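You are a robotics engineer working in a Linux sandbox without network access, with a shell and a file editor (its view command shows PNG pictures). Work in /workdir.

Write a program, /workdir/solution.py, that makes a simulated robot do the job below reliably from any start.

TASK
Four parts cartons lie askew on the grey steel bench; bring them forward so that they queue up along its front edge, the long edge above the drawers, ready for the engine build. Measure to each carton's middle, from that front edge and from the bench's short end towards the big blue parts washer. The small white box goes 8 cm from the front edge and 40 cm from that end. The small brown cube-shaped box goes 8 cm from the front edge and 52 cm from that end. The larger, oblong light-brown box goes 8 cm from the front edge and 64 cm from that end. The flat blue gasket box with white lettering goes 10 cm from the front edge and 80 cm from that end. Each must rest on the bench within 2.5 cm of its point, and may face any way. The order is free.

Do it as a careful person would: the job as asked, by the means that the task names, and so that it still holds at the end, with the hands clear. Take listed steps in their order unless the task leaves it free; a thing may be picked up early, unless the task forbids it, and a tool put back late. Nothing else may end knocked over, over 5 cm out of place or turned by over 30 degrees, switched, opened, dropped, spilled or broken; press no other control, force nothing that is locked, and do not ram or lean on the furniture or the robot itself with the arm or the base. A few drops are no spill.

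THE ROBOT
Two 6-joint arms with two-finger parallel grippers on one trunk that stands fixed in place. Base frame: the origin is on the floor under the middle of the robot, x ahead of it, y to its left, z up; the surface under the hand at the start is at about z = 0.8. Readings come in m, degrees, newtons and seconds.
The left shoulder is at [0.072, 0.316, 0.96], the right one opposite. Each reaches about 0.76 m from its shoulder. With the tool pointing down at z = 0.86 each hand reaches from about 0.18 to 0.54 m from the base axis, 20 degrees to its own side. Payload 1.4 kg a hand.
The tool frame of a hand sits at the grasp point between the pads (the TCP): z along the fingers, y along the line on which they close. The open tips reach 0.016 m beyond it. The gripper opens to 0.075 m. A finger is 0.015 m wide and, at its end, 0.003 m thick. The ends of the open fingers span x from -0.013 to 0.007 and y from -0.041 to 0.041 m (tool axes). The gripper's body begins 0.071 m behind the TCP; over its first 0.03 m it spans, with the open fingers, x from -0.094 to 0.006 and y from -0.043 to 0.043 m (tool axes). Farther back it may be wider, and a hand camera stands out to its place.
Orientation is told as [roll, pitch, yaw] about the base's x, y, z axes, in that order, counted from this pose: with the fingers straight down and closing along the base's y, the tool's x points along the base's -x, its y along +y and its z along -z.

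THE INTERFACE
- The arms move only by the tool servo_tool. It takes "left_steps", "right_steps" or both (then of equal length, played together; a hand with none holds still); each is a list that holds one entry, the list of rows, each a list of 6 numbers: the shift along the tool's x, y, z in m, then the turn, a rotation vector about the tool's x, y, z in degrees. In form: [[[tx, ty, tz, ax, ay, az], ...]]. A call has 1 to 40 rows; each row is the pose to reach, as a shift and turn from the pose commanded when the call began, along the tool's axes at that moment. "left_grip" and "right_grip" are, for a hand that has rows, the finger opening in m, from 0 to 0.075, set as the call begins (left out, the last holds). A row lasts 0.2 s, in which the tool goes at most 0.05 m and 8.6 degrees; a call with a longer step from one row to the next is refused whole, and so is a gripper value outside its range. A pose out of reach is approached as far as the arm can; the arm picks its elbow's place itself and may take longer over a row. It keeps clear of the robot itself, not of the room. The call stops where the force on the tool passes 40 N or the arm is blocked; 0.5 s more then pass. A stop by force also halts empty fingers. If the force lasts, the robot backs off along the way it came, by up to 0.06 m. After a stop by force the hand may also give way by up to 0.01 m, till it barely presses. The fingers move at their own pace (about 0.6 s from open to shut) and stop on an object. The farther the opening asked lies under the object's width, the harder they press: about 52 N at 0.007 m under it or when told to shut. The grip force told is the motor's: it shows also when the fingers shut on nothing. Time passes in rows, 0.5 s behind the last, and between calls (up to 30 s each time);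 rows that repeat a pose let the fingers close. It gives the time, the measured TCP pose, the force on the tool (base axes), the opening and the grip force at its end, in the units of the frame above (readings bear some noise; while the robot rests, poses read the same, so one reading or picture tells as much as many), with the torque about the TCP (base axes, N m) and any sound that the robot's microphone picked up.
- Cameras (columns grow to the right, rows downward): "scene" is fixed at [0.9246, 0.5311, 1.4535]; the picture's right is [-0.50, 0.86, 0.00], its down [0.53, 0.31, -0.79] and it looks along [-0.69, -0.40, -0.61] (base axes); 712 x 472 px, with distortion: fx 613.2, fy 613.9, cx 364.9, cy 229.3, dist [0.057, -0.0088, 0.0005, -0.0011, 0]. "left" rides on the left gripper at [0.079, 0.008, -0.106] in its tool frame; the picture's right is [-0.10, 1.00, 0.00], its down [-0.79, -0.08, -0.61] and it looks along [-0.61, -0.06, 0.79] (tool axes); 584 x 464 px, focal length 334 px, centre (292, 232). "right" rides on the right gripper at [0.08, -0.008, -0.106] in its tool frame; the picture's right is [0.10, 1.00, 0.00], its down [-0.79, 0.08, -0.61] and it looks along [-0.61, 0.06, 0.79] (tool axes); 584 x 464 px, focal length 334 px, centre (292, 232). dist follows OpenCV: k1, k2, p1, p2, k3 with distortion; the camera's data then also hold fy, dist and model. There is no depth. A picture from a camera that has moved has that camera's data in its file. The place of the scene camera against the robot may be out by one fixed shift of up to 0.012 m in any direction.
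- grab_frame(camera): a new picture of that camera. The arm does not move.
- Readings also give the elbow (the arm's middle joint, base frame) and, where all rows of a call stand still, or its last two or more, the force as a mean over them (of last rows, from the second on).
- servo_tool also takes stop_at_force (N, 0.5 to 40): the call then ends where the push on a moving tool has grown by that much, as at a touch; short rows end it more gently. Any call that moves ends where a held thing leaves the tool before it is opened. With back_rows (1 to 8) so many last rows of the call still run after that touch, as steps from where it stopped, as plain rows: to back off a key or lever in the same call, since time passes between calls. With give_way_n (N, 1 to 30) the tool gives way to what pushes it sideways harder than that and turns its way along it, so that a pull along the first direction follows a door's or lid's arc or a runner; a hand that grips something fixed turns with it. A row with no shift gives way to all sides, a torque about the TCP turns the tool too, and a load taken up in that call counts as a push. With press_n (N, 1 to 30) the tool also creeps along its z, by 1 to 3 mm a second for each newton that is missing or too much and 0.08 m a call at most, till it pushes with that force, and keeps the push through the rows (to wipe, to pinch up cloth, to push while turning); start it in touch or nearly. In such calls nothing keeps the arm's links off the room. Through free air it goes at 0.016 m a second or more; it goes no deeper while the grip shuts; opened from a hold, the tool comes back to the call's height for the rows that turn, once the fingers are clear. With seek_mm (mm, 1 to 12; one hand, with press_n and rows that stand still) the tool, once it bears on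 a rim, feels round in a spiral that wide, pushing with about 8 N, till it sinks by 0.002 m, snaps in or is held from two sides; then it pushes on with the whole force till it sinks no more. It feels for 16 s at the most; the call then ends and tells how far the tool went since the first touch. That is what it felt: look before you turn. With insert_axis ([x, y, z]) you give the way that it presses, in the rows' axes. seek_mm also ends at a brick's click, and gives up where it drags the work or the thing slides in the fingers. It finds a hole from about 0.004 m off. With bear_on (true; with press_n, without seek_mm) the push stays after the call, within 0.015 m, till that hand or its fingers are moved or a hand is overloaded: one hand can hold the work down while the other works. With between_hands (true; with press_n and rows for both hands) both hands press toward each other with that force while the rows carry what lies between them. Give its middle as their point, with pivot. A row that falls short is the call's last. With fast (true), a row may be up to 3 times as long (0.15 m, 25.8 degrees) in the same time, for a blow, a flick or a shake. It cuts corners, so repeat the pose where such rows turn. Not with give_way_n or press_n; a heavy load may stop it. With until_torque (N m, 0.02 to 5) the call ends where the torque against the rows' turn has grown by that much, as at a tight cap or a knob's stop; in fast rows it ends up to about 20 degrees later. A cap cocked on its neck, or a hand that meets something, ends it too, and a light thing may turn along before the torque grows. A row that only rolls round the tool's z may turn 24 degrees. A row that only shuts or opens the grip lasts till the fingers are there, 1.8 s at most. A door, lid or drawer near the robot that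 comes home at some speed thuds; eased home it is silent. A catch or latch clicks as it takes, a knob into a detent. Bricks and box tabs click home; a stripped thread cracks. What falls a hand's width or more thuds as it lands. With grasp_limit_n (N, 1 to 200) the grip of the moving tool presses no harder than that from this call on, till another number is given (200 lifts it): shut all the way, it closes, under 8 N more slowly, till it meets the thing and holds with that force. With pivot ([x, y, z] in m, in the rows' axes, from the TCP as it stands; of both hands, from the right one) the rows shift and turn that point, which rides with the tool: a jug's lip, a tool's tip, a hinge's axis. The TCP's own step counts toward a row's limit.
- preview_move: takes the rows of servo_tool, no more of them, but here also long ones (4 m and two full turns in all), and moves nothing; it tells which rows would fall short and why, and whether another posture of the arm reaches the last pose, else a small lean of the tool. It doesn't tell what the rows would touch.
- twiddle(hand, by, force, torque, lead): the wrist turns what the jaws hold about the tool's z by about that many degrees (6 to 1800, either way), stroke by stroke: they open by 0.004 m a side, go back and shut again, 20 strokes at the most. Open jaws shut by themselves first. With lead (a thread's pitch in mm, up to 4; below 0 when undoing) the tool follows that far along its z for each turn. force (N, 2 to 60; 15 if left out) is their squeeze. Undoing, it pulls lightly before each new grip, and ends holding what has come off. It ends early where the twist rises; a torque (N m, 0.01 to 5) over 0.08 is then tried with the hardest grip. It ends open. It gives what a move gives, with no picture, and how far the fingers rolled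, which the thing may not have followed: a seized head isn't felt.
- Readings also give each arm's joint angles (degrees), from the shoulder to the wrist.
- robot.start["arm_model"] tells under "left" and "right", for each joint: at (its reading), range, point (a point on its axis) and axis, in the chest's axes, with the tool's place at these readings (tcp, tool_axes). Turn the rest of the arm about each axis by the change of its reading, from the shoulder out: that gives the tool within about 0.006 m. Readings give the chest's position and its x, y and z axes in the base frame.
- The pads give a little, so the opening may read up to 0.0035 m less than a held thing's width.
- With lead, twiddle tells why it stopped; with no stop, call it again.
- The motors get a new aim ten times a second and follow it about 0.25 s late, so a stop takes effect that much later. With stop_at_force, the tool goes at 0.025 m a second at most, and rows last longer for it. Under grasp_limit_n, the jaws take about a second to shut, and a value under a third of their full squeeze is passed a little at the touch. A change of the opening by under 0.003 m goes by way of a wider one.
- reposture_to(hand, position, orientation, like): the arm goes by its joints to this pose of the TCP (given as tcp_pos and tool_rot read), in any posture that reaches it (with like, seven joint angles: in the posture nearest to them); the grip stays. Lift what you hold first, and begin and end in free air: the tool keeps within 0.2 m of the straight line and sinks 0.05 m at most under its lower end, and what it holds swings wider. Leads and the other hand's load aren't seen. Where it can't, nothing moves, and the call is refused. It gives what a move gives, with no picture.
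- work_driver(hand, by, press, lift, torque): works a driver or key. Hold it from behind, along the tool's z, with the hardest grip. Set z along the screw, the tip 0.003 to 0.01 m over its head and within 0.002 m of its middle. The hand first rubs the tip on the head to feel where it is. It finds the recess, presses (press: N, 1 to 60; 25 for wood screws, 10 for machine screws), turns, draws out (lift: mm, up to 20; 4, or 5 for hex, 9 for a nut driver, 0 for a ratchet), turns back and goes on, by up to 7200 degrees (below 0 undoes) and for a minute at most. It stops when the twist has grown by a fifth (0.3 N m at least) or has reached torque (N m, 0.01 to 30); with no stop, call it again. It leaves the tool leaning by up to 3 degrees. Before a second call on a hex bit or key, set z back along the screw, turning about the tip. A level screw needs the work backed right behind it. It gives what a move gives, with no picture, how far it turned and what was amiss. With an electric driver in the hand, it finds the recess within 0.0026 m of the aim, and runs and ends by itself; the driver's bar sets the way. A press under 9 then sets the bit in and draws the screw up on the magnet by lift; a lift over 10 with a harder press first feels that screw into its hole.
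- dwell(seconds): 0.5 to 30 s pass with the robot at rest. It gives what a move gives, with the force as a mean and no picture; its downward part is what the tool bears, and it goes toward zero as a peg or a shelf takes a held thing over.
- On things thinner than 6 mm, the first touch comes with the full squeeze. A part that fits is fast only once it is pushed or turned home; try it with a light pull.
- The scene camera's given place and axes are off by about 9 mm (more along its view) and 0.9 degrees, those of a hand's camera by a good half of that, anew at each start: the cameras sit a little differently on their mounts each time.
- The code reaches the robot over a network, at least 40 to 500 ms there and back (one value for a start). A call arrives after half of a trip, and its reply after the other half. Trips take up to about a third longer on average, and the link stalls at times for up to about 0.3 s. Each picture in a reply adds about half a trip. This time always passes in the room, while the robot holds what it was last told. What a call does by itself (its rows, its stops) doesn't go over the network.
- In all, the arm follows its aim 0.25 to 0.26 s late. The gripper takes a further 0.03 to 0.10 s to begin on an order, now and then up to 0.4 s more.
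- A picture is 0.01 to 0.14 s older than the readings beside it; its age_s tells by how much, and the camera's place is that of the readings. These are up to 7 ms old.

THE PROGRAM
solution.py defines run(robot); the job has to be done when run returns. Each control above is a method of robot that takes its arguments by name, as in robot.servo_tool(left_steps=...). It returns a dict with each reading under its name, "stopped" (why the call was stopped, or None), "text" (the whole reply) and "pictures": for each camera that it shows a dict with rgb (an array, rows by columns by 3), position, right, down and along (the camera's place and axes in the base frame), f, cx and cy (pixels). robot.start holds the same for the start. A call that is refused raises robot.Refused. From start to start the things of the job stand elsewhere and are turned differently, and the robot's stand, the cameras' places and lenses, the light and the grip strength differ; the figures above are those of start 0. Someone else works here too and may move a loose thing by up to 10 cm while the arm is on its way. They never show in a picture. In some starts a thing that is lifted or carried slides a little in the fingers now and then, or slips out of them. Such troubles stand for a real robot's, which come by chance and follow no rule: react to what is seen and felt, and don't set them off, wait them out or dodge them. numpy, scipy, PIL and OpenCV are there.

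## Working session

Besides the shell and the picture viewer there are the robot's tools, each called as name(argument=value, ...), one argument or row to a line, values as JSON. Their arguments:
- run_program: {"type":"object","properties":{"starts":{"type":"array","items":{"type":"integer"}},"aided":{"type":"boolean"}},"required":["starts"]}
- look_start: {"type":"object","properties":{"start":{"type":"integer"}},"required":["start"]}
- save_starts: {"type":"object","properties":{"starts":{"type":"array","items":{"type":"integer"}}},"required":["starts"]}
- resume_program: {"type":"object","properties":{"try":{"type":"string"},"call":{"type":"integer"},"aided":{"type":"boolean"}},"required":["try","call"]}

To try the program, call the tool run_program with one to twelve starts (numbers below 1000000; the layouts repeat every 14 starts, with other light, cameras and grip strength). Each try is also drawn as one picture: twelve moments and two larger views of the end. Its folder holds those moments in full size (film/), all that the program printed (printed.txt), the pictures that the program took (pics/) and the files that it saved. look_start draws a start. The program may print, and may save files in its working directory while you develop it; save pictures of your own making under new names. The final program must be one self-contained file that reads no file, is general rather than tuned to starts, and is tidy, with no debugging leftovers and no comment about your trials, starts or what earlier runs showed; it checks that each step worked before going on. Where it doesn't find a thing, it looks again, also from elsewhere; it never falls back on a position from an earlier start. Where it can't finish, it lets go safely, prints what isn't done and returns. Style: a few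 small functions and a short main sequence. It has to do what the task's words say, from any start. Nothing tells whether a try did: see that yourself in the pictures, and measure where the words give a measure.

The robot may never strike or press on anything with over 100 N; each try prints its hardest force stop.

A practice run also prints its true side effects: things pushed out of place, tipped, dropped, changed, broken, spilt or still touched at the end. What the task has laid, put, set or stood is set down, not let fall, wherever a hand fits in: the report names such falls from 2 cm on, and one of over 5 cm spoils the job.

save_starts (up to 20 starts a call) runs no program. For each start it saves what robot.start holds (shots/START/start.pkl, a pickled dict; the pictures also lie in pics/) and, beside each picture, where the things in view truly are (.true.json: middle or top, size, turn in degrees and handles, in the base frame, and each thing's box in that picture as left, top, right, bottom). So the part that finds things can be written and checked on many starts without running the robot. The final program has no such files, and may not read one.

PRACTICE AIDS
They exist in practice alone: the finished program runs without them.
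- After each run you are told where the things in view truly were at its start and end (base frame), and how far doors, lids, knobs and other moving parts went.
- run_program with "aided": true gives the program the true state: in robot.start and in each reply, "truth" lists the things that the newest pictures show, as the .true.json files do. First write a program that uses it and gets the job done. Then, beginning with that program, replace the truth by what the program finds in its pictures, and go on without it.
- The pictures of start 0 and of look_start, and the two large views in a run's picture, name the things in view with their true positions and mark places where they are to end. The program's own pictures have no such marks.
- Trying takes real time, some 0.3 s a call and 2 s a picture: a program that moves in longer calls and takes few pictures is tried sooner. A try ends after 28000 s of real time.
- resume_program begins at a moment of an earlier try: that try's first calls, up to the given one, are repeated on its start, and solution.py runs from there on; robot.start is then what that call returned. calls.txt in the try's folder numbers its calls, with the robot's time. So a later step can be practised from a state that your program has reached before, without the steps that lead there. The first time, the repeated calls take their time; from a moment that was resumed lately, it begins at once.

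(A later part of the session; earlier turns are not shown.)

```bash
cd /workdir && ls && wc -l core.py solution.py devtail.py && cat core.py
```

```text
aided.py
audit.py
col.py
core.py
core_v1.py
dbg.py
devtail.py
fing.py
geo.py
hs.py
kin.py
mk.sh
mont.py
pics
rp.py
runs
scene_err.pkl
shots
solution.py
start0
stats.py
t1.py
t2.py
t3.py
t4.py
t5.py
t6.py
tr.py
v
vis.py
  747 core.py
  809 solution.py
   62 devtail.py
 1618 total
"""Queue four cartons along the front edge of the bench.

The cameras are set right against the cartons and the bench's edges. Cartons that fit between
the fingers are carried just clear of the bench; wider ones are slid by their lids. After each
move the robot looks again. Lengths are in m and angles in radians, in the base frame.
"""
import itertools
from collections import namedtuple
from contextlib import suppress
from dataclasses import dataclass, field

import cv2
import numpy as np
from scipy.optimize import least_squares
from scipy.spatial.transform import Rotation

UP = np.array([0.0, 0.0, 1.0])
FLAT = 1 - UP
SIDE = {"left": 1, "right": -1}
DOWN = np.diag([-1.0, 1.0, -1.0])  # tool axes with the fingers straight down
OPEN = 0.075
TIP = 0.016  # how far the fingertips reach beyond the TCP
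HOVER = 0.09  # from this height over the bench, the fingertips pass over every carton
CLEAR = 0.92  # least height of the TCP on its way to and from the cartons
MARGIN = 0.02  # the room that is kept from other cartons
STRETCH = 0.06  # how far a carton is moved between two checks
AIM, ALLOWED = 0.010, 0.025  # how near its point a carton is wanted, and how near it has to be
MAX_MOVES = 16

SEEN, SURE = 0.42, 0.5  # least scores of a carton that counts as found, and as found beyond doubt
AGREED = 0.3  # least score of a picture against the known edges
BEVEL = 0.0004  # rounded edges make a carton look this much smaller
TONES = np.float32([[1 / 3, 1, 0.5], [1 / 3, 0, -1], [1 / 3, -1, 0.5]])  # RGB to lightness, warmth and tint
# How far a fit may move the bench (corner x, corner y, yaw, height) and a carton (x, y, yaw).
FREE_BENCH, FREE_CARTON, FIXED = np.array([0.05, 0.05, 0.05, 0.004]), np.array([0.03, 0.03, 0.3]), 1e-5
RNG = np.random.default_rng(0)


@dataclass(eq=False)
class Carton:
    name: str
    size: tuple
    warmth: tuple  # range of log(red / blue) on its faces, against the grey of the bench
    lightness: float  # least log brightness of its lid, against the bench
    spot: tuple  # where it goes: from the front edge, from the washer's end
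    pose: np.ndarray = None  # x, y, yaw; None while it is not found
    score: float = 0  # how well that pose fits its picture
    moves: int = 0
    failed: list = field(default_factory=list)  # the hand's yaw in each failed move since the last good one

    @property
    def fits_hand(self):
        return max(self.size[:2]) < OPEN - 0.005


def make_cartons():
    return [
        Carton("blue gasket box", (0.16, 0.12, 0.03), (-1.1, -0.2), -0.6, (0.10, 0.80)),
        Carton("light-brown box", (0.075, 0.1, 0.055), (0.18, 0.36), -0.4, (0.08, 0.64)),
        Carton("brown cube", (0.05, 0.05, 0.067), (0.38, 0.62), -0.6, (0.08, 0.52)),
        Carton("white box", (0.05, 0.06, 0.025), (-0.06, 0.09), 0.15, (0.08, 0.40)),
    ]


# hover and hold are places of the TCP from the carton's foot; route holds shifts from where the carton is.
Plan = namedtuple("Plan", "cost carton arm yaw axes opening hover hold route")


class Setback(Exception):
    """A step did not work out."""


# ---------------------------------------------------------------- geometry

def lattice(*axes):
    return np.array(list(itertools.product(*axes)), float)


# Sample points on the cube from -1 to 1, and on the bench's edges (from the front, from the end).
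CORNERS = lattice((-1, 1), (-1, 1), (-1, 1))
EDGES = np.vstack([np.roll(lattice(np.linspace(-0.8, 0.8, 6), (-1, 1), (-1, 1)), k, 1) for k in range(3)])
FACES = np.vstack([np.roll(lattice((-1, 1), (-0.7, 0, 0.7), (-0.7, 0, 0.7)), k, 1) for k in range(3)])
FRONT_EDGE = lattice([0], np.linspace(0.02, 1.2, 60))
END_EDGE = lattice(np.linspace(0.02, 0.4, 20), [0])
# Outline of an open finger as the hand's camera sees it, in tool axes.
FINGER = np.array([[-30.5, 37.5, -20], [-7.2, 37.5, 13.2], [6.2, 37.5, 16],
                   [6.2, 40.5, 16], [4, 46.6, -8], [4, 56, -30]]) / 1000


def length(v):
    return np.linalg.norm(v, axis=-1)


def shortened(v, most):
    return v * min(1, most / (length(v) + 1e-9))


def turn(yaw):
    c, s = np.cos(yaw), np.sin(yaw)
    zero = 0 * c
    return np.stack([c, -s, zero, s, c, zero, zero, zero, zero + 1], -1).reshape(*np.shape(yaw), 3, 3)


def pointing(yaw, lean):
    """Tool axes with the fingers down, leant forward about the line on which they close."""
    return Rotation.from_euler("yz", [-lean, yaw]).as_matrix() @ DOWN


def on_carton(unit, size, pose, height):
    """Puts unit-cube points on a carton, for one pose or many; also gives the way their edges run."""
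    axes = np.swapaxes(turn(pose[..., 2]), -1, -2)
    middle = (pose * FLAT + UP * (height + size[2] / 2))[..., None, :]
    return unit * np.divide(size, 2) @ axes + middle, (np.abs(unit) < 1) @ axes


def facing(unit, size, pose, height, eye):
    """Which unit-cube points lie on a face of the carton that is turned to the eye."""
    offset = (eye - pose * FLAT - UP * (height + size[2] / 2))[..., None, :]
    return (np.trunc(unit) * (offset @ turn(pose[..., 2])) / np.divide(size, 2)).max(-1) > 1


def on_bench(spots, bench):
    """Puts spots on a bench (corner x, corner y, yaw, height); also gives the way their edges run.

    For one who faces the drawers, the washer's end is the left one."""
    axes = np.swapaxes(turn(bench[..., 2]), -1, -2)[..., :2, :] * [[1], [-1]]
    return bench[..., None, [0, 1, 3]] + spots @ axes, (spots != 0) @ axes


# ---------------------------------------------------------------- pictures

def pixels(image, uv):
    col, row = (np.clip(uv[..., k] + 0.5, 0, image.shape[1 - k] - 1).astype(int) for k in (0, 1))
    return image[row, col]


def mean_of(values, used, doubt):
    """Mean over the used values, drawn toward zero where they are few."""
    return (values * used).sum(-1) / (used.sum(-1) + doubt)


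def climb(score, guesses, spread, blurs):
    """Random ascent from the best guesses, on ever sharper pictures; gives the best result and its score."""
    first = np.concatenate([score(part, blurs[0]) for part in np.array_split(guesses, len(guesses) // 3000 + 1)])
    best = guesses[np.argsort(-first)[:24]]
    for k, blur in enumerate(blurs):
        trials = best[:, None] + RNG.normal(size=(len(best), 40, len(spread))) * spread * 0.75**k
        trials[:, 0] = best
        scores = score(trials.reshape(-1, len(spread)), blur).reshape(len(best), -1)
        best = trials[np.arange(len(best)), scores.argmax(1)]
    return best[scores.max(1).argmax()], scores.max()


def solve(misfits, start, prior, spread):
    """Robust least squares, with a normal prior on the unknowns."""
    def residuals(x):
        misfit = misfits(x)
        return np.r_[misfit / (1 + misfit**2)**0.35, (x - prior) / spread]

    return least_squares(residuals, start, x_scale=spread, method="lm", ftol=1e-4).x


class View:
    """A picture and its camera.

    error is the camera's shift and its turn about the pivot; spread tells how large these may be."""

    def __init__(self, picture):
        self.lens = picture
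        self.position = self.pivot = np.array(picture["position"])
        self.axes = np.array([picture[k] for k in ("right", "down", "along")]).T
        self.error, self.spread = np.zeros(6), np.full(6, 0.01)
        self.rgb = cv2.GaussianBlur(picture["rgb"].astype(np.float32), (0, 0), 0.7) + 10
        self.tone = np.log(self.rgb) @ TONES
        gx, gy = (cv2.Sobel(self.tone, -1, *d, scale=1 / 8) for d in ((1, 0), (0, 1)))
        power = (gx**2 + gy**2).sum(2, keepdims=True) + 0.025**2
        self.lines = {0: np.dstack([(gx**2 - gy**2).sum(2), 2 * (gx * gy).sum(2)]) / power}  # by blur
        self.hidden = np.zeros(self.rgb.shape[:2], np.uint8)

    def correct(self, error, spread):
        """Takes a known error into the camera's place for good."""
        self.position, self.axes = self.eye(error), Rotation.from_rotvec(error[3:]).as_matrix() @ self.axes
        self.error, self.spread = np.zeros(6), spread

    def mount_on(self, tcp, axes):
        """Sets a hand's camera right against the open fingers in its picture, and masks the hand out."""
        fingers = [FINGER * [1, side, 1] @ axes.T + tcp for side in (1, -1)]
        points = np.vstack([f[:-1] + t * np.diff(f, axis=0) for f in fingers for t in (0.15, 0.4, 0.6, 0.85)])
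        along = np.vstack([np.diff(f, axis=0) for f in fingers for _ in range(4)])
        self.spread = np.repeat([0.004, 0.005], 3)
        self.align(points, along / length(along)[:, None])
        self.correct(self.error, np.repeat([0.006, 0.05], 3))
        self.pivot = tcp
        for outline in map(self.project, fingers):
            roots = outline[[-1, 0]] + 4 * (outline[[-1, 0]] - outline[[-2, 1]])
            cv2.fillPoly(self.hidden, [np.vstack([outline, roots]).astype(np.int32)], 1)
            self.hidden[int(outline[:, 1].max()) + 60:] = 1
        self.hidden = cv2.dilate(self.hidden, np.ones((11, 11), np.uint8))

    def eye(self, error=None):
        error = self.error if error is None else error
        return self.pivot + error[..., :3] + Rotation.from_rotvec(error[..., 3:]).apply(self.position - self.pivot)

    def project(self, points, error=None):
        error = self.error if error is None else error
        q = (points - self.eye(error)[..., None, :]) @ (Rotation.from_rotvec(error[..., 3:]).as_matrix() @ self.axes)
        x, y = (np.clip(q[..., k] / np.maximum(q[..., 2], 1e-3), -2, 2) for k in (0, 1))
        lens = self.lens
        if "dist" in lens:
            k1, k2, p1, p2, k3 = lens["dist"]
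            r = x * x + y * y
            gain = 1 + r * (k1 + r * (k2 + r * k3)) + 2 * (p1 * y + p2 * x)
            x, y = x * gain + p2 * r, y * gain + p1 * r
        return np.stack([lens["f"] * x + lens["cx"], lens.get("fy", lens["f"]) * y + lens["cy"]], -1)

    def normals(self, points, along, error=None):
        """Pixels of edge points, and the edges' unit normals there."""
        uv = self.project(points, error)
        step = self.project(points + 0.002 * along, error) - uv
        return uv, step[..., ::-1] * [1, -1] / (length(step)[..., None] + 1e-9)

    def shows(self, uv):
        middle = np.divide(self.hidden.shape[::-1], 2)
        return (np.abs(uv - middle) < middle - 3).all(-1) & (pixels(self.hidden, uv) == 0)

    def support(self, points, along, blur, error=None):
        """How plainly (-1 to 1) an edge of the right direction shows at each point, and the points' pixels."""
        if blur not in self.lines:
            self.lines[blur] = cv2.GaussianBlur(self.lines[0], (0, 0), blur)
        uv, n = self.normals(points, along, error)
        line = pixels(self.lines[blur], uv)
        return line[..., 0] * (n[..., 0]**2 - n[..., 1]**2) + 2 * line[..., 1] * n[..., 0] * n[..., 1], uv

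    def mean_support(self, points, along, blur, error=None, doubt=5):
        support, uv = self.support(points, along, blur, error)
        return mean_of(support, self.shows(uv), doubt)

    def match(self, points, along, reach):
        """Finds the picture's edges within reach pixels of the points; gives a function for the misfit to them."""
        uv, n = self.normals(points, along)
        steps = np.arange(-reach, reach + 0.1, 0.25)
        probes = (uv[:, None] + (steps[:, None] + side) * n[:, None] for side in (-1, 1))
        before, after = (cv2.remap(self.rgb, p.astype(np.float32), None, cv2.INTER_CUBIC) for p in probes)
        power = length((after - before) / ((after + before).mean(1, keepdims=True) + 1) @ TONES)
        peak = (power >= np.roll(power, 1, 1)) & (power > np.roll(power, -1, 1)) & (np.abs(steps) < reach)
        merit = peak * np.minimum(power, 0.15) * np.exp(-(steps / reach)**2)
        found = uv + steps[merit.argmax(1), None] * n
        weight = ((merit.max(1) > 0.015) & self.shows(uv)) / 0.7
        return lambda moved, error: ((self.project(moved, error) - found) * n).sum(1) * weight

    def align(self, points, along):
        """Finds the camera's error at which the given edges fall on those in the picture."""
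        def score(errors, blur):
            return self.mean_support(points, along, blur, errors, 15) - 0.002 * ((errors / self.spread)**2).sum(-1)

        guesses = RNG.normal(size=(int(1e5 * self.spread[3]), 6)) * self.spread
        self.error, _ = climb(score, guesses, np.minimum(self.spread / 2, 0.012), (5, 5, 3, 3, 2, 2, 1, 1))
        for reach in (4, 3, 2):
            misfit = self.match(points, along, reach)
            self.error = solve(lambda error: misfit(points, error), self.error, 0, self.spread)


# ---------------------------------------------------------------- the bench and the cartons on it

class World:
    """What is known of the bench and the cartons."""

    def __init__(self):
        self.cartons = make_cartons()
        self.bench = np.array([0.3, 0.6, 0.0, 0.8])  # a first guess, till its edges are found
        self.rim = FRONT_EDGE  # the spots on its edges that are known
        self.scene_error = None  # known once the bench is measured

    def found(self, but=None):
        return [c for c in self.cartons if c.pose is not None and c is not but]

    def doubtful(self):
        return [c for c in self.cartons if c.score < SURE + 0.1 * len(c.failed)]

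    def goal(self, carton):
        return on_bench(np.array([carton.spot]), self.bench)[0][0, :2]

    def off_by(self, carton):
        return length(carton.pose[:2] - self.goal(carton))

    def state(self):
        return np.concatenate([self.bench] + [c.pose for c in self.found()])

    def edges(self, state):
        """Points and directions on all known edges, for a state: the bench, then the found cartons' poses."""
        parts = [on_carton(EDGES, np.subtract(c.size, BEVEL), pose, state[3])
                 for c, pose in zip(self.found(), state[4:].reshape(-1, 3))]
        return [np.vstack(part) for part in zip(*parts, on_bench(self.rim, state[:4]))]

    def uncovered(self, view, carton=None):
        """Gives a function that tells which pixels, of things at given places, no other carton covers."""
        eye, depth = view.eye()[:2], np.full(view.hidden.shape, 9, np.float32)
        for other in sorted(self.found(carton), key=lambda c: -length(c.pose[:2] - eye)):
            corners = view.project(on_carton(CORNERS, other.size, other.pose, self.bench[3])[0])
            cv2.fillConvexPoly(depth, cv2.convexHull(corners.astype(np.int32)), float(length(other.pose[:2] - eye)))
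        return lambda uv, places: pixels(depth, uv) > length(places[..., :2] - eye) - 0.04

    def in_sight(self, view, points):
        """Which of the points on the known edges no carton hides from the camera."""
        places = np.vstack([np.tile(c.pose, (len(EDGES), 1)) for c in self.found()] + [points[-len(self.rim):]])
< truncated lines 341-472 >
...    self.opening = reply[self.name + "_grip_width"]

    def move(self, aim, axes=None, step=0.03, rest=1, grip=None, **options):
        """Goes straight to a commanded pose, by at most step a row, and rests there for some rows."""
        axes = self.aim_axes if axes is None else axes
        shift = self.aim_axes.T @ (aim - self.aim)
        twist = Rotation.from_matrix(self.aim_axes.T @ axes).as_rotvec(degrees=True)
        count = min(int(max(length(shift) / step, length(twist) / 6)) + 1, 40 - rest)
        parts = np.minimum(np.arange(1, count + rest + 1) / count, 1)
        options[self.name + "_steps"] = [np.outer(parts, np.r_[shift, twist]).tolist()]
        if grip is not None:
            options[self.name + "_grip"] = grip
        reply = self.robot.servo_tool(**options)
        self.read(reply)
        self.aim, self.aim_axes = (self.tcp, self.axes) if reply["stopped"] else (aim, axes)
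        if reply["stopped"]:
            raise Setback(reply["stopped"])

    def descend(self, target):
        """Brings the measured TCP down to a target in short moves; tells whether nothing was in the way."""
        for _ in range(10):
            if self.tcp[2] < target[2] + 0.004:
                return length(target - self.tcp) < 0.015
            if self.tcp[2] > self.aim[2] + 0.02:  # more than the joints' friction accounts for
                break
            self.move(self.aim + shortened(target - self.tcp, 0.022), step=0.008)
        return False

    def follow(self, spots, check, **options):
        """Takes the measured TCP through these spots at its present height, and calls check after each stretch."""
        for spot in spots:
            for _ in range(int(length(spot - self.tcp[:2]) / STRETCH) + 4):
                if length(spot - self.tcp[:2]) < 0.004:
                    break
                self.move(self.aim + np.r_[shortened(spot - self.tcp[:2], STRETCH), 0], step=0.012, **options)
                check()
                if length((self.aim - self.tcp)[:2]) > 0.07:
                    raise Setback("something is in the way")

    def park(self):
        """Rises clear of the cartons and goes to the robot's side, out of the scene camera's way."""
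        if self.tcp[2] < CLEAR:
            self.move(np.r_[self.tcp[:2], self.aim[2]], self.axes)  # a strained arm would drag a carton along
            self.move(self.aim + UP * (CLEAR + 0.015 - self.tcp[2]), step=0.015, rest=0)
        self.aim, self.aim_axes = self.tcp, self.axes
        self.move(np.array([0.14, 0.5 * self.side, 1.0]), pointing(0.8 * self.side, 0), grip=OPEN)
        self.aim, self.aim_axes = self.tcp, self.axes

    def view(self):
        view = View(self.robot.grab_frame(camera=self.name)["pictures"][self.name])
        view.mount_on(self.tcp, self.axes)
        return view

    def slack(self, tcp, axes):
        """How far a pose lies within the arm's reach, in m; 4 mm count as a degree at a joint's limit."""
        wrist = tcp - axes @ [0.044, 0, 0.166] - [0.06, 0.3 * self.side, 0.96]
        local = turn(-np.arctan2(wrist[1], wrist[0])) @ axes
        pitch = np.arctan2(-local[2, 2], local[0, 2])
        out, rise = length(wrist[:2]) - 0.02 - 0.074 * np.cos(pitch), wrist[2] + 0.074 * np.sin(pitch)
        span, upper, fore = np.hypot(out, rise), 0.264, 0.252
        droop = np.arccos(np.clip((span**2 + fore**2 - upper**2) / (2 * fore * span), -1, 1)) - np.arctan2(rise, out)
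        bend, roll = np.degrees(pitch - droop) - 13.8, np.degrees(np.arctan2(local[1, 0], local[1, 1]))
        return min(upper + fore - span, span - 0.12, 0.004 * (88 - abs(bend)), 0.004 * (118 - abs(roll)))


# ---------------------------------------------------------------- looking

def scene_view(robot, world):
    view = View(robot.grab_frame(camera="scene")["pictures"]["scene"])
    if world.scene_error is not None:
        view.correct(world.scene_error, np.full(6, FIXED))
    return view


def sweep(robot, arms, world, scene, aside):
    """Looks over the bench with the hands' cameras; gives the pictures that agree with the scene camera's."""
    views, x = [], max(0.21, world.bench[0] - 0.08)
    for arm, places in zip(arms, ((0.52, 0.41, 0.16), (-0.12, -0.34))):
        try:
            for y in np.add(places, aside):
                arm.move(np.array([x, y, 1.04]), pointing(0.6 * (y - 0.3 * arm.side), 0.25), rest=3)
                views.append(arm.view())
        finally:
            arm.park()
    again = scene_view(robot, world)
    again.error = scene.error
    for carton in world.found():
        if world.shown(again, carton) < 0.6 * world.shown(scene, carton) - 0.05:
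            raise Setback(f"the {carton.name} has been moved")
    views = [view for view in views if world.register(view) > AGREED]
    world.find_doubtful(views)
    return views


def survey(robot, arms, world, aside):
    """Finds the bench's corner, and sets the scene camera right against the hands' cameras."""
    scene, end_fixed = scene_view(robot, world), FREE_BENCH * [1, 0.01, 1, 1]
    world.find_anew(scene)
    world.find_front(scene)
    world.adjust([scene], end_fixed, FREE_CARTON)
    views = [scene] + sweep(robot, arms, world, scene, aside)
    world.adjust(views, end_fixed, FREE_CARTON)
    world.find_end(views)
    world.adjust(views, FREE_BENCH, FREE_CARTON)
    for edge in (FRONT_EDGE, END_EDGE):
        if sum(view.mean_support(*on_bench(edge, world.bench), 1, doubt=3) > AGREED for view in views) < 2:
            raise Setback("the pictures disagree about the bench's edges")
    world.scene_error = scene.error


def look(robot, arms, world, aside):
    """Finds all cartons anew, with the hands' cameras too where the scene camera leaves a doubt."""
    scene = scene_view(robot, world)
    world.find_anew(scene)
    views = [scene] + (sweep(robot, arms, world, scene, aside) if world.doubtful() else [])
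    world.adjust(views, np.full(4, FIXED), FREE_CARTON)
    for carton in world.cartons:
        if carton.pose is None:
            raise Setback(f"the {carton.name} is not found")


def insist(looking, robot, arms, world):
    """Looks up to three times, each time from other places; tells whether it worked."""
    for aside in (0, 0.06, -0.06):
        try:
            looking(robot, arms, world, aside)
            return True
        except Setback as trouble:
            print("While looking:", trouble)
    return False


def close_look(robot, arm, world, carton):
    """Checks that no carton has been moved; gives the shift and the turn by which the hand is off its readings."""
    views = close, _ = arm.view(), scene_view(robot, world)
    world.register(close)
    world.adjust([close], np.full(4, FIXED), FREE_CARTON / 10)
    if world.shown(close, carton) < SEEN or length(close.error[:3]) > 0.025:
        raise Setback("it is not where it was seen")
    for other in world.found(carton):
        if all(world.shown(view, other) < SEEN for view in views):
            pose, score = max((world.search(view, other) for view in views), key=lambda find: find[1])
            if score > SURE and 0.02 < length(pose[:2] - other.pose[:2]) < 0.15:
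                raise Setback(f"the {other.name} has been moved")
    return close.error[:3], Rotation.from_rotvec(close.error[3:]).as_matrix()


# ---------------------------------------------------------------- planning

def block(low, high, unit=CORNERS):
    return (np.add(low, high) + unit * np.subtract(high, low)) / 2


def hand_shape(opening):
    """Points on the fingers, the gripper's body and its camera, in tool axes."""
    tip = block((-0.013, 0, 0.014), (0.007, 0.004, TIP))
    root = block((-0.06, -0.012, -0.071), (0.007, 0.016, -0.06))
    body = block((-0.094, -0.055, -0.11), (0.006, 0.055, -0.071), EDGES)
    camera = block((0.06, -0.025, -0.125), (0.1, 0.025, -0.087))
    finger = np.vstack(np.linspace(tip, root, 6)) + [0, opening / 2, 0]
    return np.vstack([finger, finger * [1, -1, 1], body, camera])


def crowding(world, carton, points, route):
    """By how much the points, shifted along the route, come nearer to other cartons than they should."""
    legs = zip([np.zeros(2), *route], route)
    shifts = np.vstack([np.linspace(a, b, int(length(b - a) / 0.015) + 2) for a, b in legs])
    points, gap = points + np.pad(shifts, ((0, 0), (0, 1)))[:, None], np.ones(len(shifts))
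    for other in world.found(carton):
        middle = np.r_[other.pose[:2], world.bench[3] + other.size[2] / 2]
        beyond = np.abs((points - middle) @ turn(other.pose[2])) - np.divide(other.size, 2)
        gap = np.minimum(gap, (length(beyond.clip(0)) + beyond.max(-1).clip(None, 0)).min(1))
    lack = (MARGIN - gap).clip(0)
    return lack.max() + lack.sum() / 10


def best_route(world, carton):
    """The carton's way to its point, straight or with one bend, and that way's cost."""
    whole = world.goal(carton) - carton.pose[:2]
    outline = on_carton(np.vstack([CORNERS, EDGES]), carton.size, carton.pose, world.bench[3] + 0.01)[0]
    bends = lattice(np.linspace(whole[0], max(0, whole[0] + 0.1), 5), whole[1] / 2 + np.linspace(-0.18, 0.18, 13))
    routes = [np.array([whole])] + [np.array([bend, whole]) for bend in bends]
    costs = [100 * crowding(world, carton, outline, route) + 0.2 * len(route)
             + 5 * (length(route[0]) + length(whole - route[0]) - length(whole)) for route in routes]
    return routes[np.argmin(costs)], min(costs)


def holds(carton):
    """Ways to take a carton: the hand's yaw and opening, the fingertips' height, and a cost."""
    width, height = min(carton.size[:2]), carton.size[2]
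    if not carton.fits_hand:
        return [(yaw, 0.55 * width, height, 0) for yaw in np.radians(range(-90, 91, 15))]
    return [(carton.pose[2] + k * np.pi / 2 + askew, OPEN, max(0.008, height - 0.035),
             40 * (carton.size[1 - k % 2] - width) + 3 * abs(askew)) for k in range(4) for askew in (0, -0.25, 0.25)]


def plans_for(arms, world, carton):
    """All ways in which an arm can bring the carton to its point."""
    route, route_cost = best_route(world, carton)
    foot, leans = carton.pose * FLAT, np.radians(range(0, 50, 5))
    for arm, (yaw, opening, height, hold_cost), lean in itertools.product(arms, holds(carton), leans):
        axes = pointing(yaw, lean)
        hold = UP * (world.bench[3] + height) - TIP * axes[:, 2] * (UP if carton.fits_hand else 1)
        hover = hold - axes[:, 2] * (HOVER - height) / np.cos(lean)
        slack = min(arm.slack(foot + tcp, axes) for tcp in [hover, hold] + [hold + np.r_[s, 0] for s in route])
        shape = hand_shape(opening) @ axes.T + foot + hold
        if slack > 0.004 and shape[:, 2].min() > world.bench[3] - 0.003:
            risk = 100 * crowding(world, carton, shape, route) + 40 * max(0, 0.03 - slack)
            strain = lean + 0.3 * (1 - np.cos(yaw)) + abs(world.goal(carton)[1] - 0.3 * arm.side)
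            tried = carton.moves + sum(2 * np.cos(yaw - failed)**2 for failed in carton.failed[1:])
            cost = route_cost + hold_cost + risk + strain + tried
            yield Plan(cost, carton, arm, yaw, axes, opening, hover, hold, route)


def next_plan(arms, world):
    """The easiest move of a carton that is not yet at its point, or None."""
    astray = [c for c in world.found() if world.off_by(c) > min(AIM + 0.002 * c.moves, ALLOWED - 0.007)]
    return min((plan for c in astray for plan in plans_for(arms, world, c)), key=lambda plan: plan.cost, default=None)


# ---------------------------------------------------------------- moving a carton

def carry(arm, route):
    """Grips the carton between the fingers, carries it just clear of the bench and sets it down."""
    def check():
        if arm.opening < 0.04:
            raise Setback("it is not in the fingers")

    start = arm.tcp
    try:
        arm.move(arm.aim, rest=0, grip=0.0, grasp_limit_n=20)
        check()
        arm.move(np.r_[arm.aim[:2], start[2] + 0.023], step=0.008)
        check()
        arm.follow(start[:2] + route, check)
    finally:
        with suppress(Setback):
            check()
            arm.move(np.r_[arm.aim[:2], start[2] - 0.012], step=0.006)
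        arm.move(arm.aim, rest=2, grip=OPEN)


def slide(arm, route):
    """Presses lightly on the carton's lid and draws it over the bench."""
    def check():
        if arm.tcp[2] < start[2] - 0.015:
            raise Setback("the fingers have left its lid")

    start, press = arm.tcp, dict(press_n=4, insert_axis=(-UP @ arm.aim_axes).tolist())
    arm.move(arm.aim, rest=6, **press)
    check()
    lag = shortened(np.diff(route, axis=0, prepend=0)[-1], 0.005)  # the lid trails the pads
    arm.follow(start[:2] + route + lag, check, **press)


def bring(robot, world, plan):
    """Goes over the carton, takes a close look, comes down on it and moves it along its route."""
    arm, carton = plan.arm, plan.carton
    arm.move(carton.pose * FLAT + plan.hover + UP * 0.025, plan.axes, rest=0)
    arm.move(carton.pose * FLAT + plan.hover, step=0.01, rest=3)
    shift, twist = close_look(robot, arm, world, carton)
    foot = carton.pose * FLAT - shift
    arm.move(arm.aim + (foot + plan.hover - arm.tcp) * FLAT, twist.T @ plan.axes, step=0.01, rest=2, grip=plan.opening)
    if not arm.descend(foot + plan.hold) and carton.fits_hand:
        raise Setback("the fingers do not get down beside it")
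    (carry if carton.fits_hand else slide)(arm, plan.route)


# ---------------------------------------------------------------- the job

def queue_up(robot, arms, world):
    """Looks, moves a carton and looks again, till all are at their points."""
    insist(look, robot, arms, world)
    for _ in range(MAX_MOVES):
        plan = next_plan(arms, world)
        if plan is None:
            return
        plan.carton.moves += 1
        try:
            bring(robot, world, plan)
            plan.carton.failed.clear()
        except Setback as trouble:
            plan.carton.failed.append(plan.yaw)
            print(f"While moving the {plan.carton.name}: {trouble}")
        plan.arm.park()
        insist(look, robot, arms, world)


def report(world):
    for carton in world.cartons:
        if carton.pose is None or world.scene_error is None:
            print(f"Not done: the {carton.name} or its point is not found")
        else:
            off = world.off_by(carton)
            verdict = "Done" if off < ALLOWED else "Not done"
            print(f"{verdict}: the {carton.name} was last seen {100 * off:.1f} cm from its point")


def run(robot):
    arms, world = [Arm(robot, name) for name in SIDE], World()
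    try:
        for arm in arms:
            arm.park()
        if insist(survey, robot, arms, world):
            queue_up(robot, arms, world)
    except (Setback, robot.Refused) as trouble:
        print("Stopped:", trouble)
        for arm in arms:
            with suppress(Setback, robot.Refused):
                arm.park()
    report(world)
```

```bash
cd /workdir && cat mk.sh devtail.py audit.py; ls runs | tail -20
```

```text
cat core.py devtail.py > solution.py


# ======================================================= development only
import pickle, time
NAMES = {"blue gasket box": "gasket box", "light-brown box": "bearing box", "brown cube": "seal box", "white box": "dowel box"}
LOG, TRUTH, DETAIL = [], {}, []
def say(*a): DETAIL.append(' '.join(map(str, a)))
def mm(v): return np.round(np.asarray(v) * 1000).astype(int).tolist()
class Spy:
    def __init__(self, robot):
        self.robot, self.start, self.Refused = robot, robot.start, robot.Refused
        LOG.append(('start', {}, robot.start)); self.note(robot.start)
    def note(self, r): TRUTH.update({t['name']: t for t in r.get('truth') or []})
    def grab_frame(self, **k):
        r = self.robot.grab_frame(**k); LOG.append(('grab_frame', k, r)); self.note(r); return r
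    def servo_tool(self, **k):
        r = self.robot.servo_tool(**k); LOG.append(('servo_tool', k, r)); return r
def report(world, tag):
    out = []
    for c in world.cartons:
        t = TRUTH.get(NAMES[c.name])
        if c.pose is None: out.append('MISSING'); continue
        s = str(mm(c.pose[:2] - world.goal(c)))
        if t and 'assembly bench' in TRUTH:
            b = TRUTH['assembly bench']['top']
            s += '/' + str(mm(np.array(t['centre'][:2]) - [b[0] - .36 + c.spot[0], b[1] + .66 - c.spot[1]]))
        out.append(s.replace(' ', ''))
    say(tag, *out, 'sweeps', SW[0], [round(float(c.score), 2) for c in world.cartons])
def patch(owner, name, after):
    f = owner[name] if isinstance(owner, dict) else getattr(owner, name)
    def g(*a, **k):
        try:
            r = f(*a, **k)
        except Setback as e:
            say('  SETBACK in', name, e); raise
        after(r, *a, **k); return r
    owner.__setitem__(name, g) if isinstance(owner, dict) else setattr(owner, name, g)
G = globals()
LASTV, SW = [None], [0]
patch(G, 'sweep', lambda *a: SW.__setitem__(0, SW[0] + 1))
patch(Arm, 'view', lambda r, arm: LASTV.__setitem__(0, r))
patch(G, 'look', lambda r, robot, arms, world, aside: report(world, 'LOOK'))
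patch(G, 'survey', lambda r, robot, arms, world, aside: say('SURVEY', world.bench.round(4), mm(world.scene_error)))
patch(World, 'find_end', lambda r, w, vs: say('  end', [[round(float(v.mean_support(*on_bench(e, w.bench), 1, doubt=3)), 2) for v in vs] for e in (FRONT_EDGE, END_EDGE)]))
patch(World, 'register', lambda r, w, v: say('  reg %.2f' % r, mm(v.error)))
patch(G, 'close_look', lambda r, robot, arm, w, c: say('  hand', '%.2f' % w.likeness(LASTV[0], c)[1](c.pose[None], 1)[0], mm(r[0]), np.degrees(Rotation.from_matrix(r[1]).as_rotvec()).round(1)))
def moved(r, arm, aim, axes=None, step=0, rest=0, grip=None, **o):
    x = LOG[-1][2]
    say(f"    {len(LOG)-1:3d} {x['clock']:6.1f}", arm.name[0], mm(aim), 'err', mm(arm.tcp - aim), 'rot %.1f' % np.degrees(Rotation.from_matrix(arm.aim_axes.T @ arm.axes).magnitude()), 'F', x[arm.name + '_contact_force'], 'g', arm.opening, 'P' if 'press_n' in o else '', 'OOR' if 'out of reach' in x['text'] else '')
patch(Arm, 'move', moved)
_bring = bring
def bring(robot, world, p):
    e = np.degrees([-np.arccos(-p.axes[2, 2]), np.arctan2(-p.axes[0, 1], p.axes[1, 1])]).round()
    say('PLAN', p.carton.name, p.arm.name, 'cost %.2f' % p.cost, 'lean', -e[0], 'yaw', e[1], 'at', mm(p.carton.pose[:2]), 'route', mm(p.route))
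    _bring(robot, world, p)
_run = run
def run(robot):
    try:
        _run(Spy(robot))
    finally:
        if not G.get('REPLAY'):
            pickle.dump(LOG, open('log.pkl', 'wb')); open('detail.txt', 'w').write('\n'.join(DETAIL) + '\n')
from rp import *
import re
for d in sys.argv[1:]:
    r=Replay(d); L=r.log; out=[]; last={t['name']:t for t in L[0][2]['truth']}
    det=open(d+'/detail.txt').read().split('\n')
    F=0; notes=set(); touched=False; zmin=2
    for i,(kind,k,x) in enumerate(L):
        if kind=='servo_tool':
            h='left' if 'left_steps' in k else 'right'
            F=max(F,np.linalg.norm(x[h+'_contact_force'])) if x[h+'_tcp_pos'][2]<.9 else F
            if k.get('press_n') or k.get('grasp_limit_n'): touched=True
            if x['stopped']: notes.add(f"{i}:STOP {x['stopped'][:60]}")
            for w in ('out of reach','thud','sound','clear of'):
                if w in x['text']: notes.add(f'{i}:{w}')
        if kind=='grab_frame':
            mv=[]
            for t in x['truth']:
                if t['name'] in last and t['name'] in N.values():
                    dd=np.linalg.norm(np.subtract(t['centre'],last[t['name']]['centre']))
                    if dd>.0025: mv.append((t['name'][:7],round(dd*1000)))
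                    if t.get('tilt',0)>1: notes.add(f"{i}:tilt {t['name']} {t['tilt']}")
                last[t['name']]=t
            if mv and (not touched or len(mv)>1): out.append((i,'T' if touched else 'free',mv))
            touched=False
    # grip widths while carrying
    g=[float(m.group(1)) for l in det for m in [re.search(r' g (0\.\d+)',l)] if m and ' P ' not in l]
    sw=re.findall(r'sweeps (\d+)','\n'.join(det))[-1]
    print(d[5:],'plans',sum(l.startswith('PLAN') for l in det),'setb',sum('SETBACK' in l for l in det),'sweeps',sw,'F %.0f'%F,out,sorted(notes))
010_start0
010_start1
010_start3
010_start40
011_start17
011_start2
011_start37
011_start4
011_start40
011_start7
012_start10
012_start11
012_start12
012_start13
012_start15
012_start4
012_start5
012_start6
012_start8
012_start9
```

```bash
cd /workdir && sed -n 335,476p core.py; sh mk.sh; python -c "import solution"
```

```text
                carton.pose = pose
            for view, error in zip(views, best[count:].reshape(-1, 6)):
                view.error = error

    def likeness(self, view, carton):
        """Gives two functions that score poses of a carton in a view (up to 1): by colour, and by edges."""
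        height, eye, free = self.bench[3], view.eye(), self.uncovered(view, carton)
        steel = view.project(lattice(np.linspace(0.36, 0.62, 20), np.linspace(-0.5, 0.55, 60), [height]))
        steel = pixels(view.tone, steel[view.shows(steel)]) if view.shows(steel).any() else view.tone[view.hidden == 0]
        light, warmth, _ = np.moveaxis(view.tone - np.median(steel, 0), 2, 0)
        hue = np.exp(-((warmth - np.clip(warmth, *carton.warmth)) / 0.06)**2)
        bright = np.exp(-(np.minimum(light - carton.lightness, 0) / 0.2)**2)

        def usable(unit, poses, uv):
            return facing(unit, carton.size, poses, height, eye) & view.shows(uv) & free(uv, poses[:, None])

        def by_colour(poses):
            uv = view.project(on_carton(FACES, carton.size, poses, height)[0])
            used = usable(FACES, poses, uv)
            return mean_of(pixels(hue, uv), used, 1) * mean_of(pixels(bright, uv), used & (FACES[:, 2] == 1), 0.5)

        def by_edges(poses, blur):
            support, uv = view.support(*on_carton(EDGES, carton.size, poses, height), blur)
            used = usable(EDGES, poses, uv)
            each_way = mean_of(support.reshape(len(poses), 3, -1), used.reshape(len(poses), 3, -1), 1).clip(0)
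            return np.sqrt(mean_of(support, used, 6).clip(0) * each_way[:, :2].min(1))

        return by_colour, by_edges

    def shown(self, view, carton):
        """How plainly a picture shows the carton where it is thought to be."""
        _, by_edges = self.likeness(view, carton)
        return by_edges(carton.pose[None], 1)[0]

    def search(self, view, carton):
        """Searches a picture for a carton, over all that the arms can reach; gives the best pose and its score."""
        by_colour, by_edges = self.likeness(view, carton)
        width = min(carton.size[:2])
        spots = lattice(np.arange(0.22, 0.74, width / 6), np.arange(-0.62, 0.68, width / 6), [0])
        for other in self.found(carton):
            spots = spots[length(spots[:, :2] - other.pose[:2]) > 0.45 * (width + min(other.size[:2]))]
        colour = by_colour(spots)
        if colour.max() < 0.1:
            return None, 0
        guesses = spots[colour >= 0.5 * colour.max(), None] + lattice([0], [0], np.radians(np.arange(0, 180, 15)))
        return climb(lambda poses, blur: by_edges(poses, blur) * np.sqrt(by_colour(poses)), guesses.reshape(-1, 3),
                     np.array([width / 12, width / 12, 0.12]), (2, 2, 1.5, 1.5, 1, 1, 1, 1))

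    def find_doubtful(self, views):
        for carton, view in itertools.product(self.doubtful(), views):
            pose, score = self.search(view, carton)
            if score > max(SEEN, carton.score):
                carton.pose, carton.score = pose, score

    def find_anew(self, view):
        for carton in self.cartons:
            carton.pose, carton.score = None, 0
        for _ in range(2):  # a half-hidden carton shows better once the one before it is known
            self.find_doubtful([view])

    def find_front(self, view):
        """Of the long lines between the robot and the cartons, the front edge is the one nearest to the cartons."""
        def score(benches, blur):
            return view.mean_support(*on_bench(FRONT_EDGE, benches), blur)

        farthest = max(min([c.pose[0] - 0.02 for c in self.found()] + [0.45]), 0.26)
        ahead, yaw = lattice(np.arange(0.16, farthest, 0.003), np.arange(-0.12, 0.12, 0.008)).T
        guesses = np.tile(self.bench, (len(yaw), 1))
        guesses[:, 0], guesses[:, 2] = ahead - self.bench[1] * yaw, yaw
        scores = score(guesses, 1)
        if scores.max() < 0.2:
            raise Setback("the bench's front edge is not found")
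        guesses = guesses[ahead > ahead[scores > 0.55 * scores.max()].max() - 0.05]
        self.bench, _ = climb(score, guesses, np.array([0.002, 0, 0.003, 0]), (1.5, 1.5, 1, 1))
        self.rim = FRONT_EDGE

    def find_end(self, views):
        """The washer's end is the line across at which the front edge stops."""
        corners = on_bench(lattice([0], np.arange(-0.5, 0.3, 0.002)), self.bench)[0]
        benches = np.insert(corners, 2, self.bench[2], axis=1)
        end, before, beyond = (
            np.max([v.mean_support(*on_bench(spots, benches), 1.5, doubt=3) for v in views], 0).clip(0)
            for spots in (END_EDGE, FRONT_EDGE[:6], -FRONT_EDGE[:6]))
        score = end * (1 + before - beyond)
        if score.max() < AGREED:
            raise Setback("the bench's end is not found")
        self.bench, self.rim = benches[score.argmax()], np.vstack([FRONT_EDGE, END_EDGE])


# ---------------------------------------------------------------- the arms

class Arm:
    """One arm. Its joints are soft, so it keeps the commanded pose (aim) apart from the measured one."""

    def __init__(self, robot, name):
        self.robot, self.name, self.side = robot, name, SIDE[name]
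        self.read(robot.start)
        self.aim, self.aim_axes = self.tcp, self.axes

    def read(self, reply):
        self.tcp = np.array(reply[self.name + "_tcp_pos"])
        self.axes = Rotation.from_euler("xyz", reply[self.name + "_tool_rot"], degrees=True).as_matrix() @ DOWN
        self.opening = reply[self.name + "_grip_width"]

    def move(self, aim, axes=None, step=0.03, rest=1, grip=None, **options):
        """Goes straight to a commanded pose, by at most step a row, and rests there for some rows."""
        axes = self.aim_axes if axes is None else axes
        shift = self.aim_axes.T @ (aim - self.aim)
        twist = Rotation.from_matrix(self.aim_axes.T @ axes).as_rotvec(degrees=True)
        count = min(int(max(length(shift) / step, length(twist) / 6)) + 1, 40 - rest)
        parts = np.minimum(np.arange(1, count + rest + 1) / count, 1)
        options[self.name + "_steps"] = [np.outer(parts, np.r_[shift, twist]).tolist()]
        if grip is not None:
            options[self.name + "_grip"] = grip
        reply = self.robot.servo_tool(**options)
        self.read(reply)
        self.aim, self.aim_axes = (self.tcp, self.axes) if reply["stopped"] else (aim, axes)
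        if reply["stopped"]:
            raise Setback(reply["stopped"])

    def descend(self, target):
        """Brings the measured TCP down to a target in short moves; tells whether nothing was in the way."""
        for _ in range(10):
            if self.tcp[2] < target[2] + 0.004:
                return length(target - self.tcp) < 0.015
            if self.tcp[2] > self.aim[2] + 0.02:  # more than the joints' friction accounts for
                break
            self.move(self.aim + shortened(target - self.tcp, 0.022), step=0.008)
        return False

    def follow(self, spots, check, **options):
        """Takes the measured TCP through these spots at its present height, and calls check after each stretch."""
        for spot in spots:
            for _ in range(int(length(spot - self.tcp[:2]) / STRETCH) + 4):
                if length(spot - self.tcp[:2]) < 0.004:
                    break
                self.move(self.aim + np.r_[shortened(spot - self.tcp[:2], STRETCH), 0], step=0.012, **options)
                check()
                if length((self.aim - self.tcp)[:2]) > 0.07:
                    raise Setback("something is in the way")

    def park(self):
```

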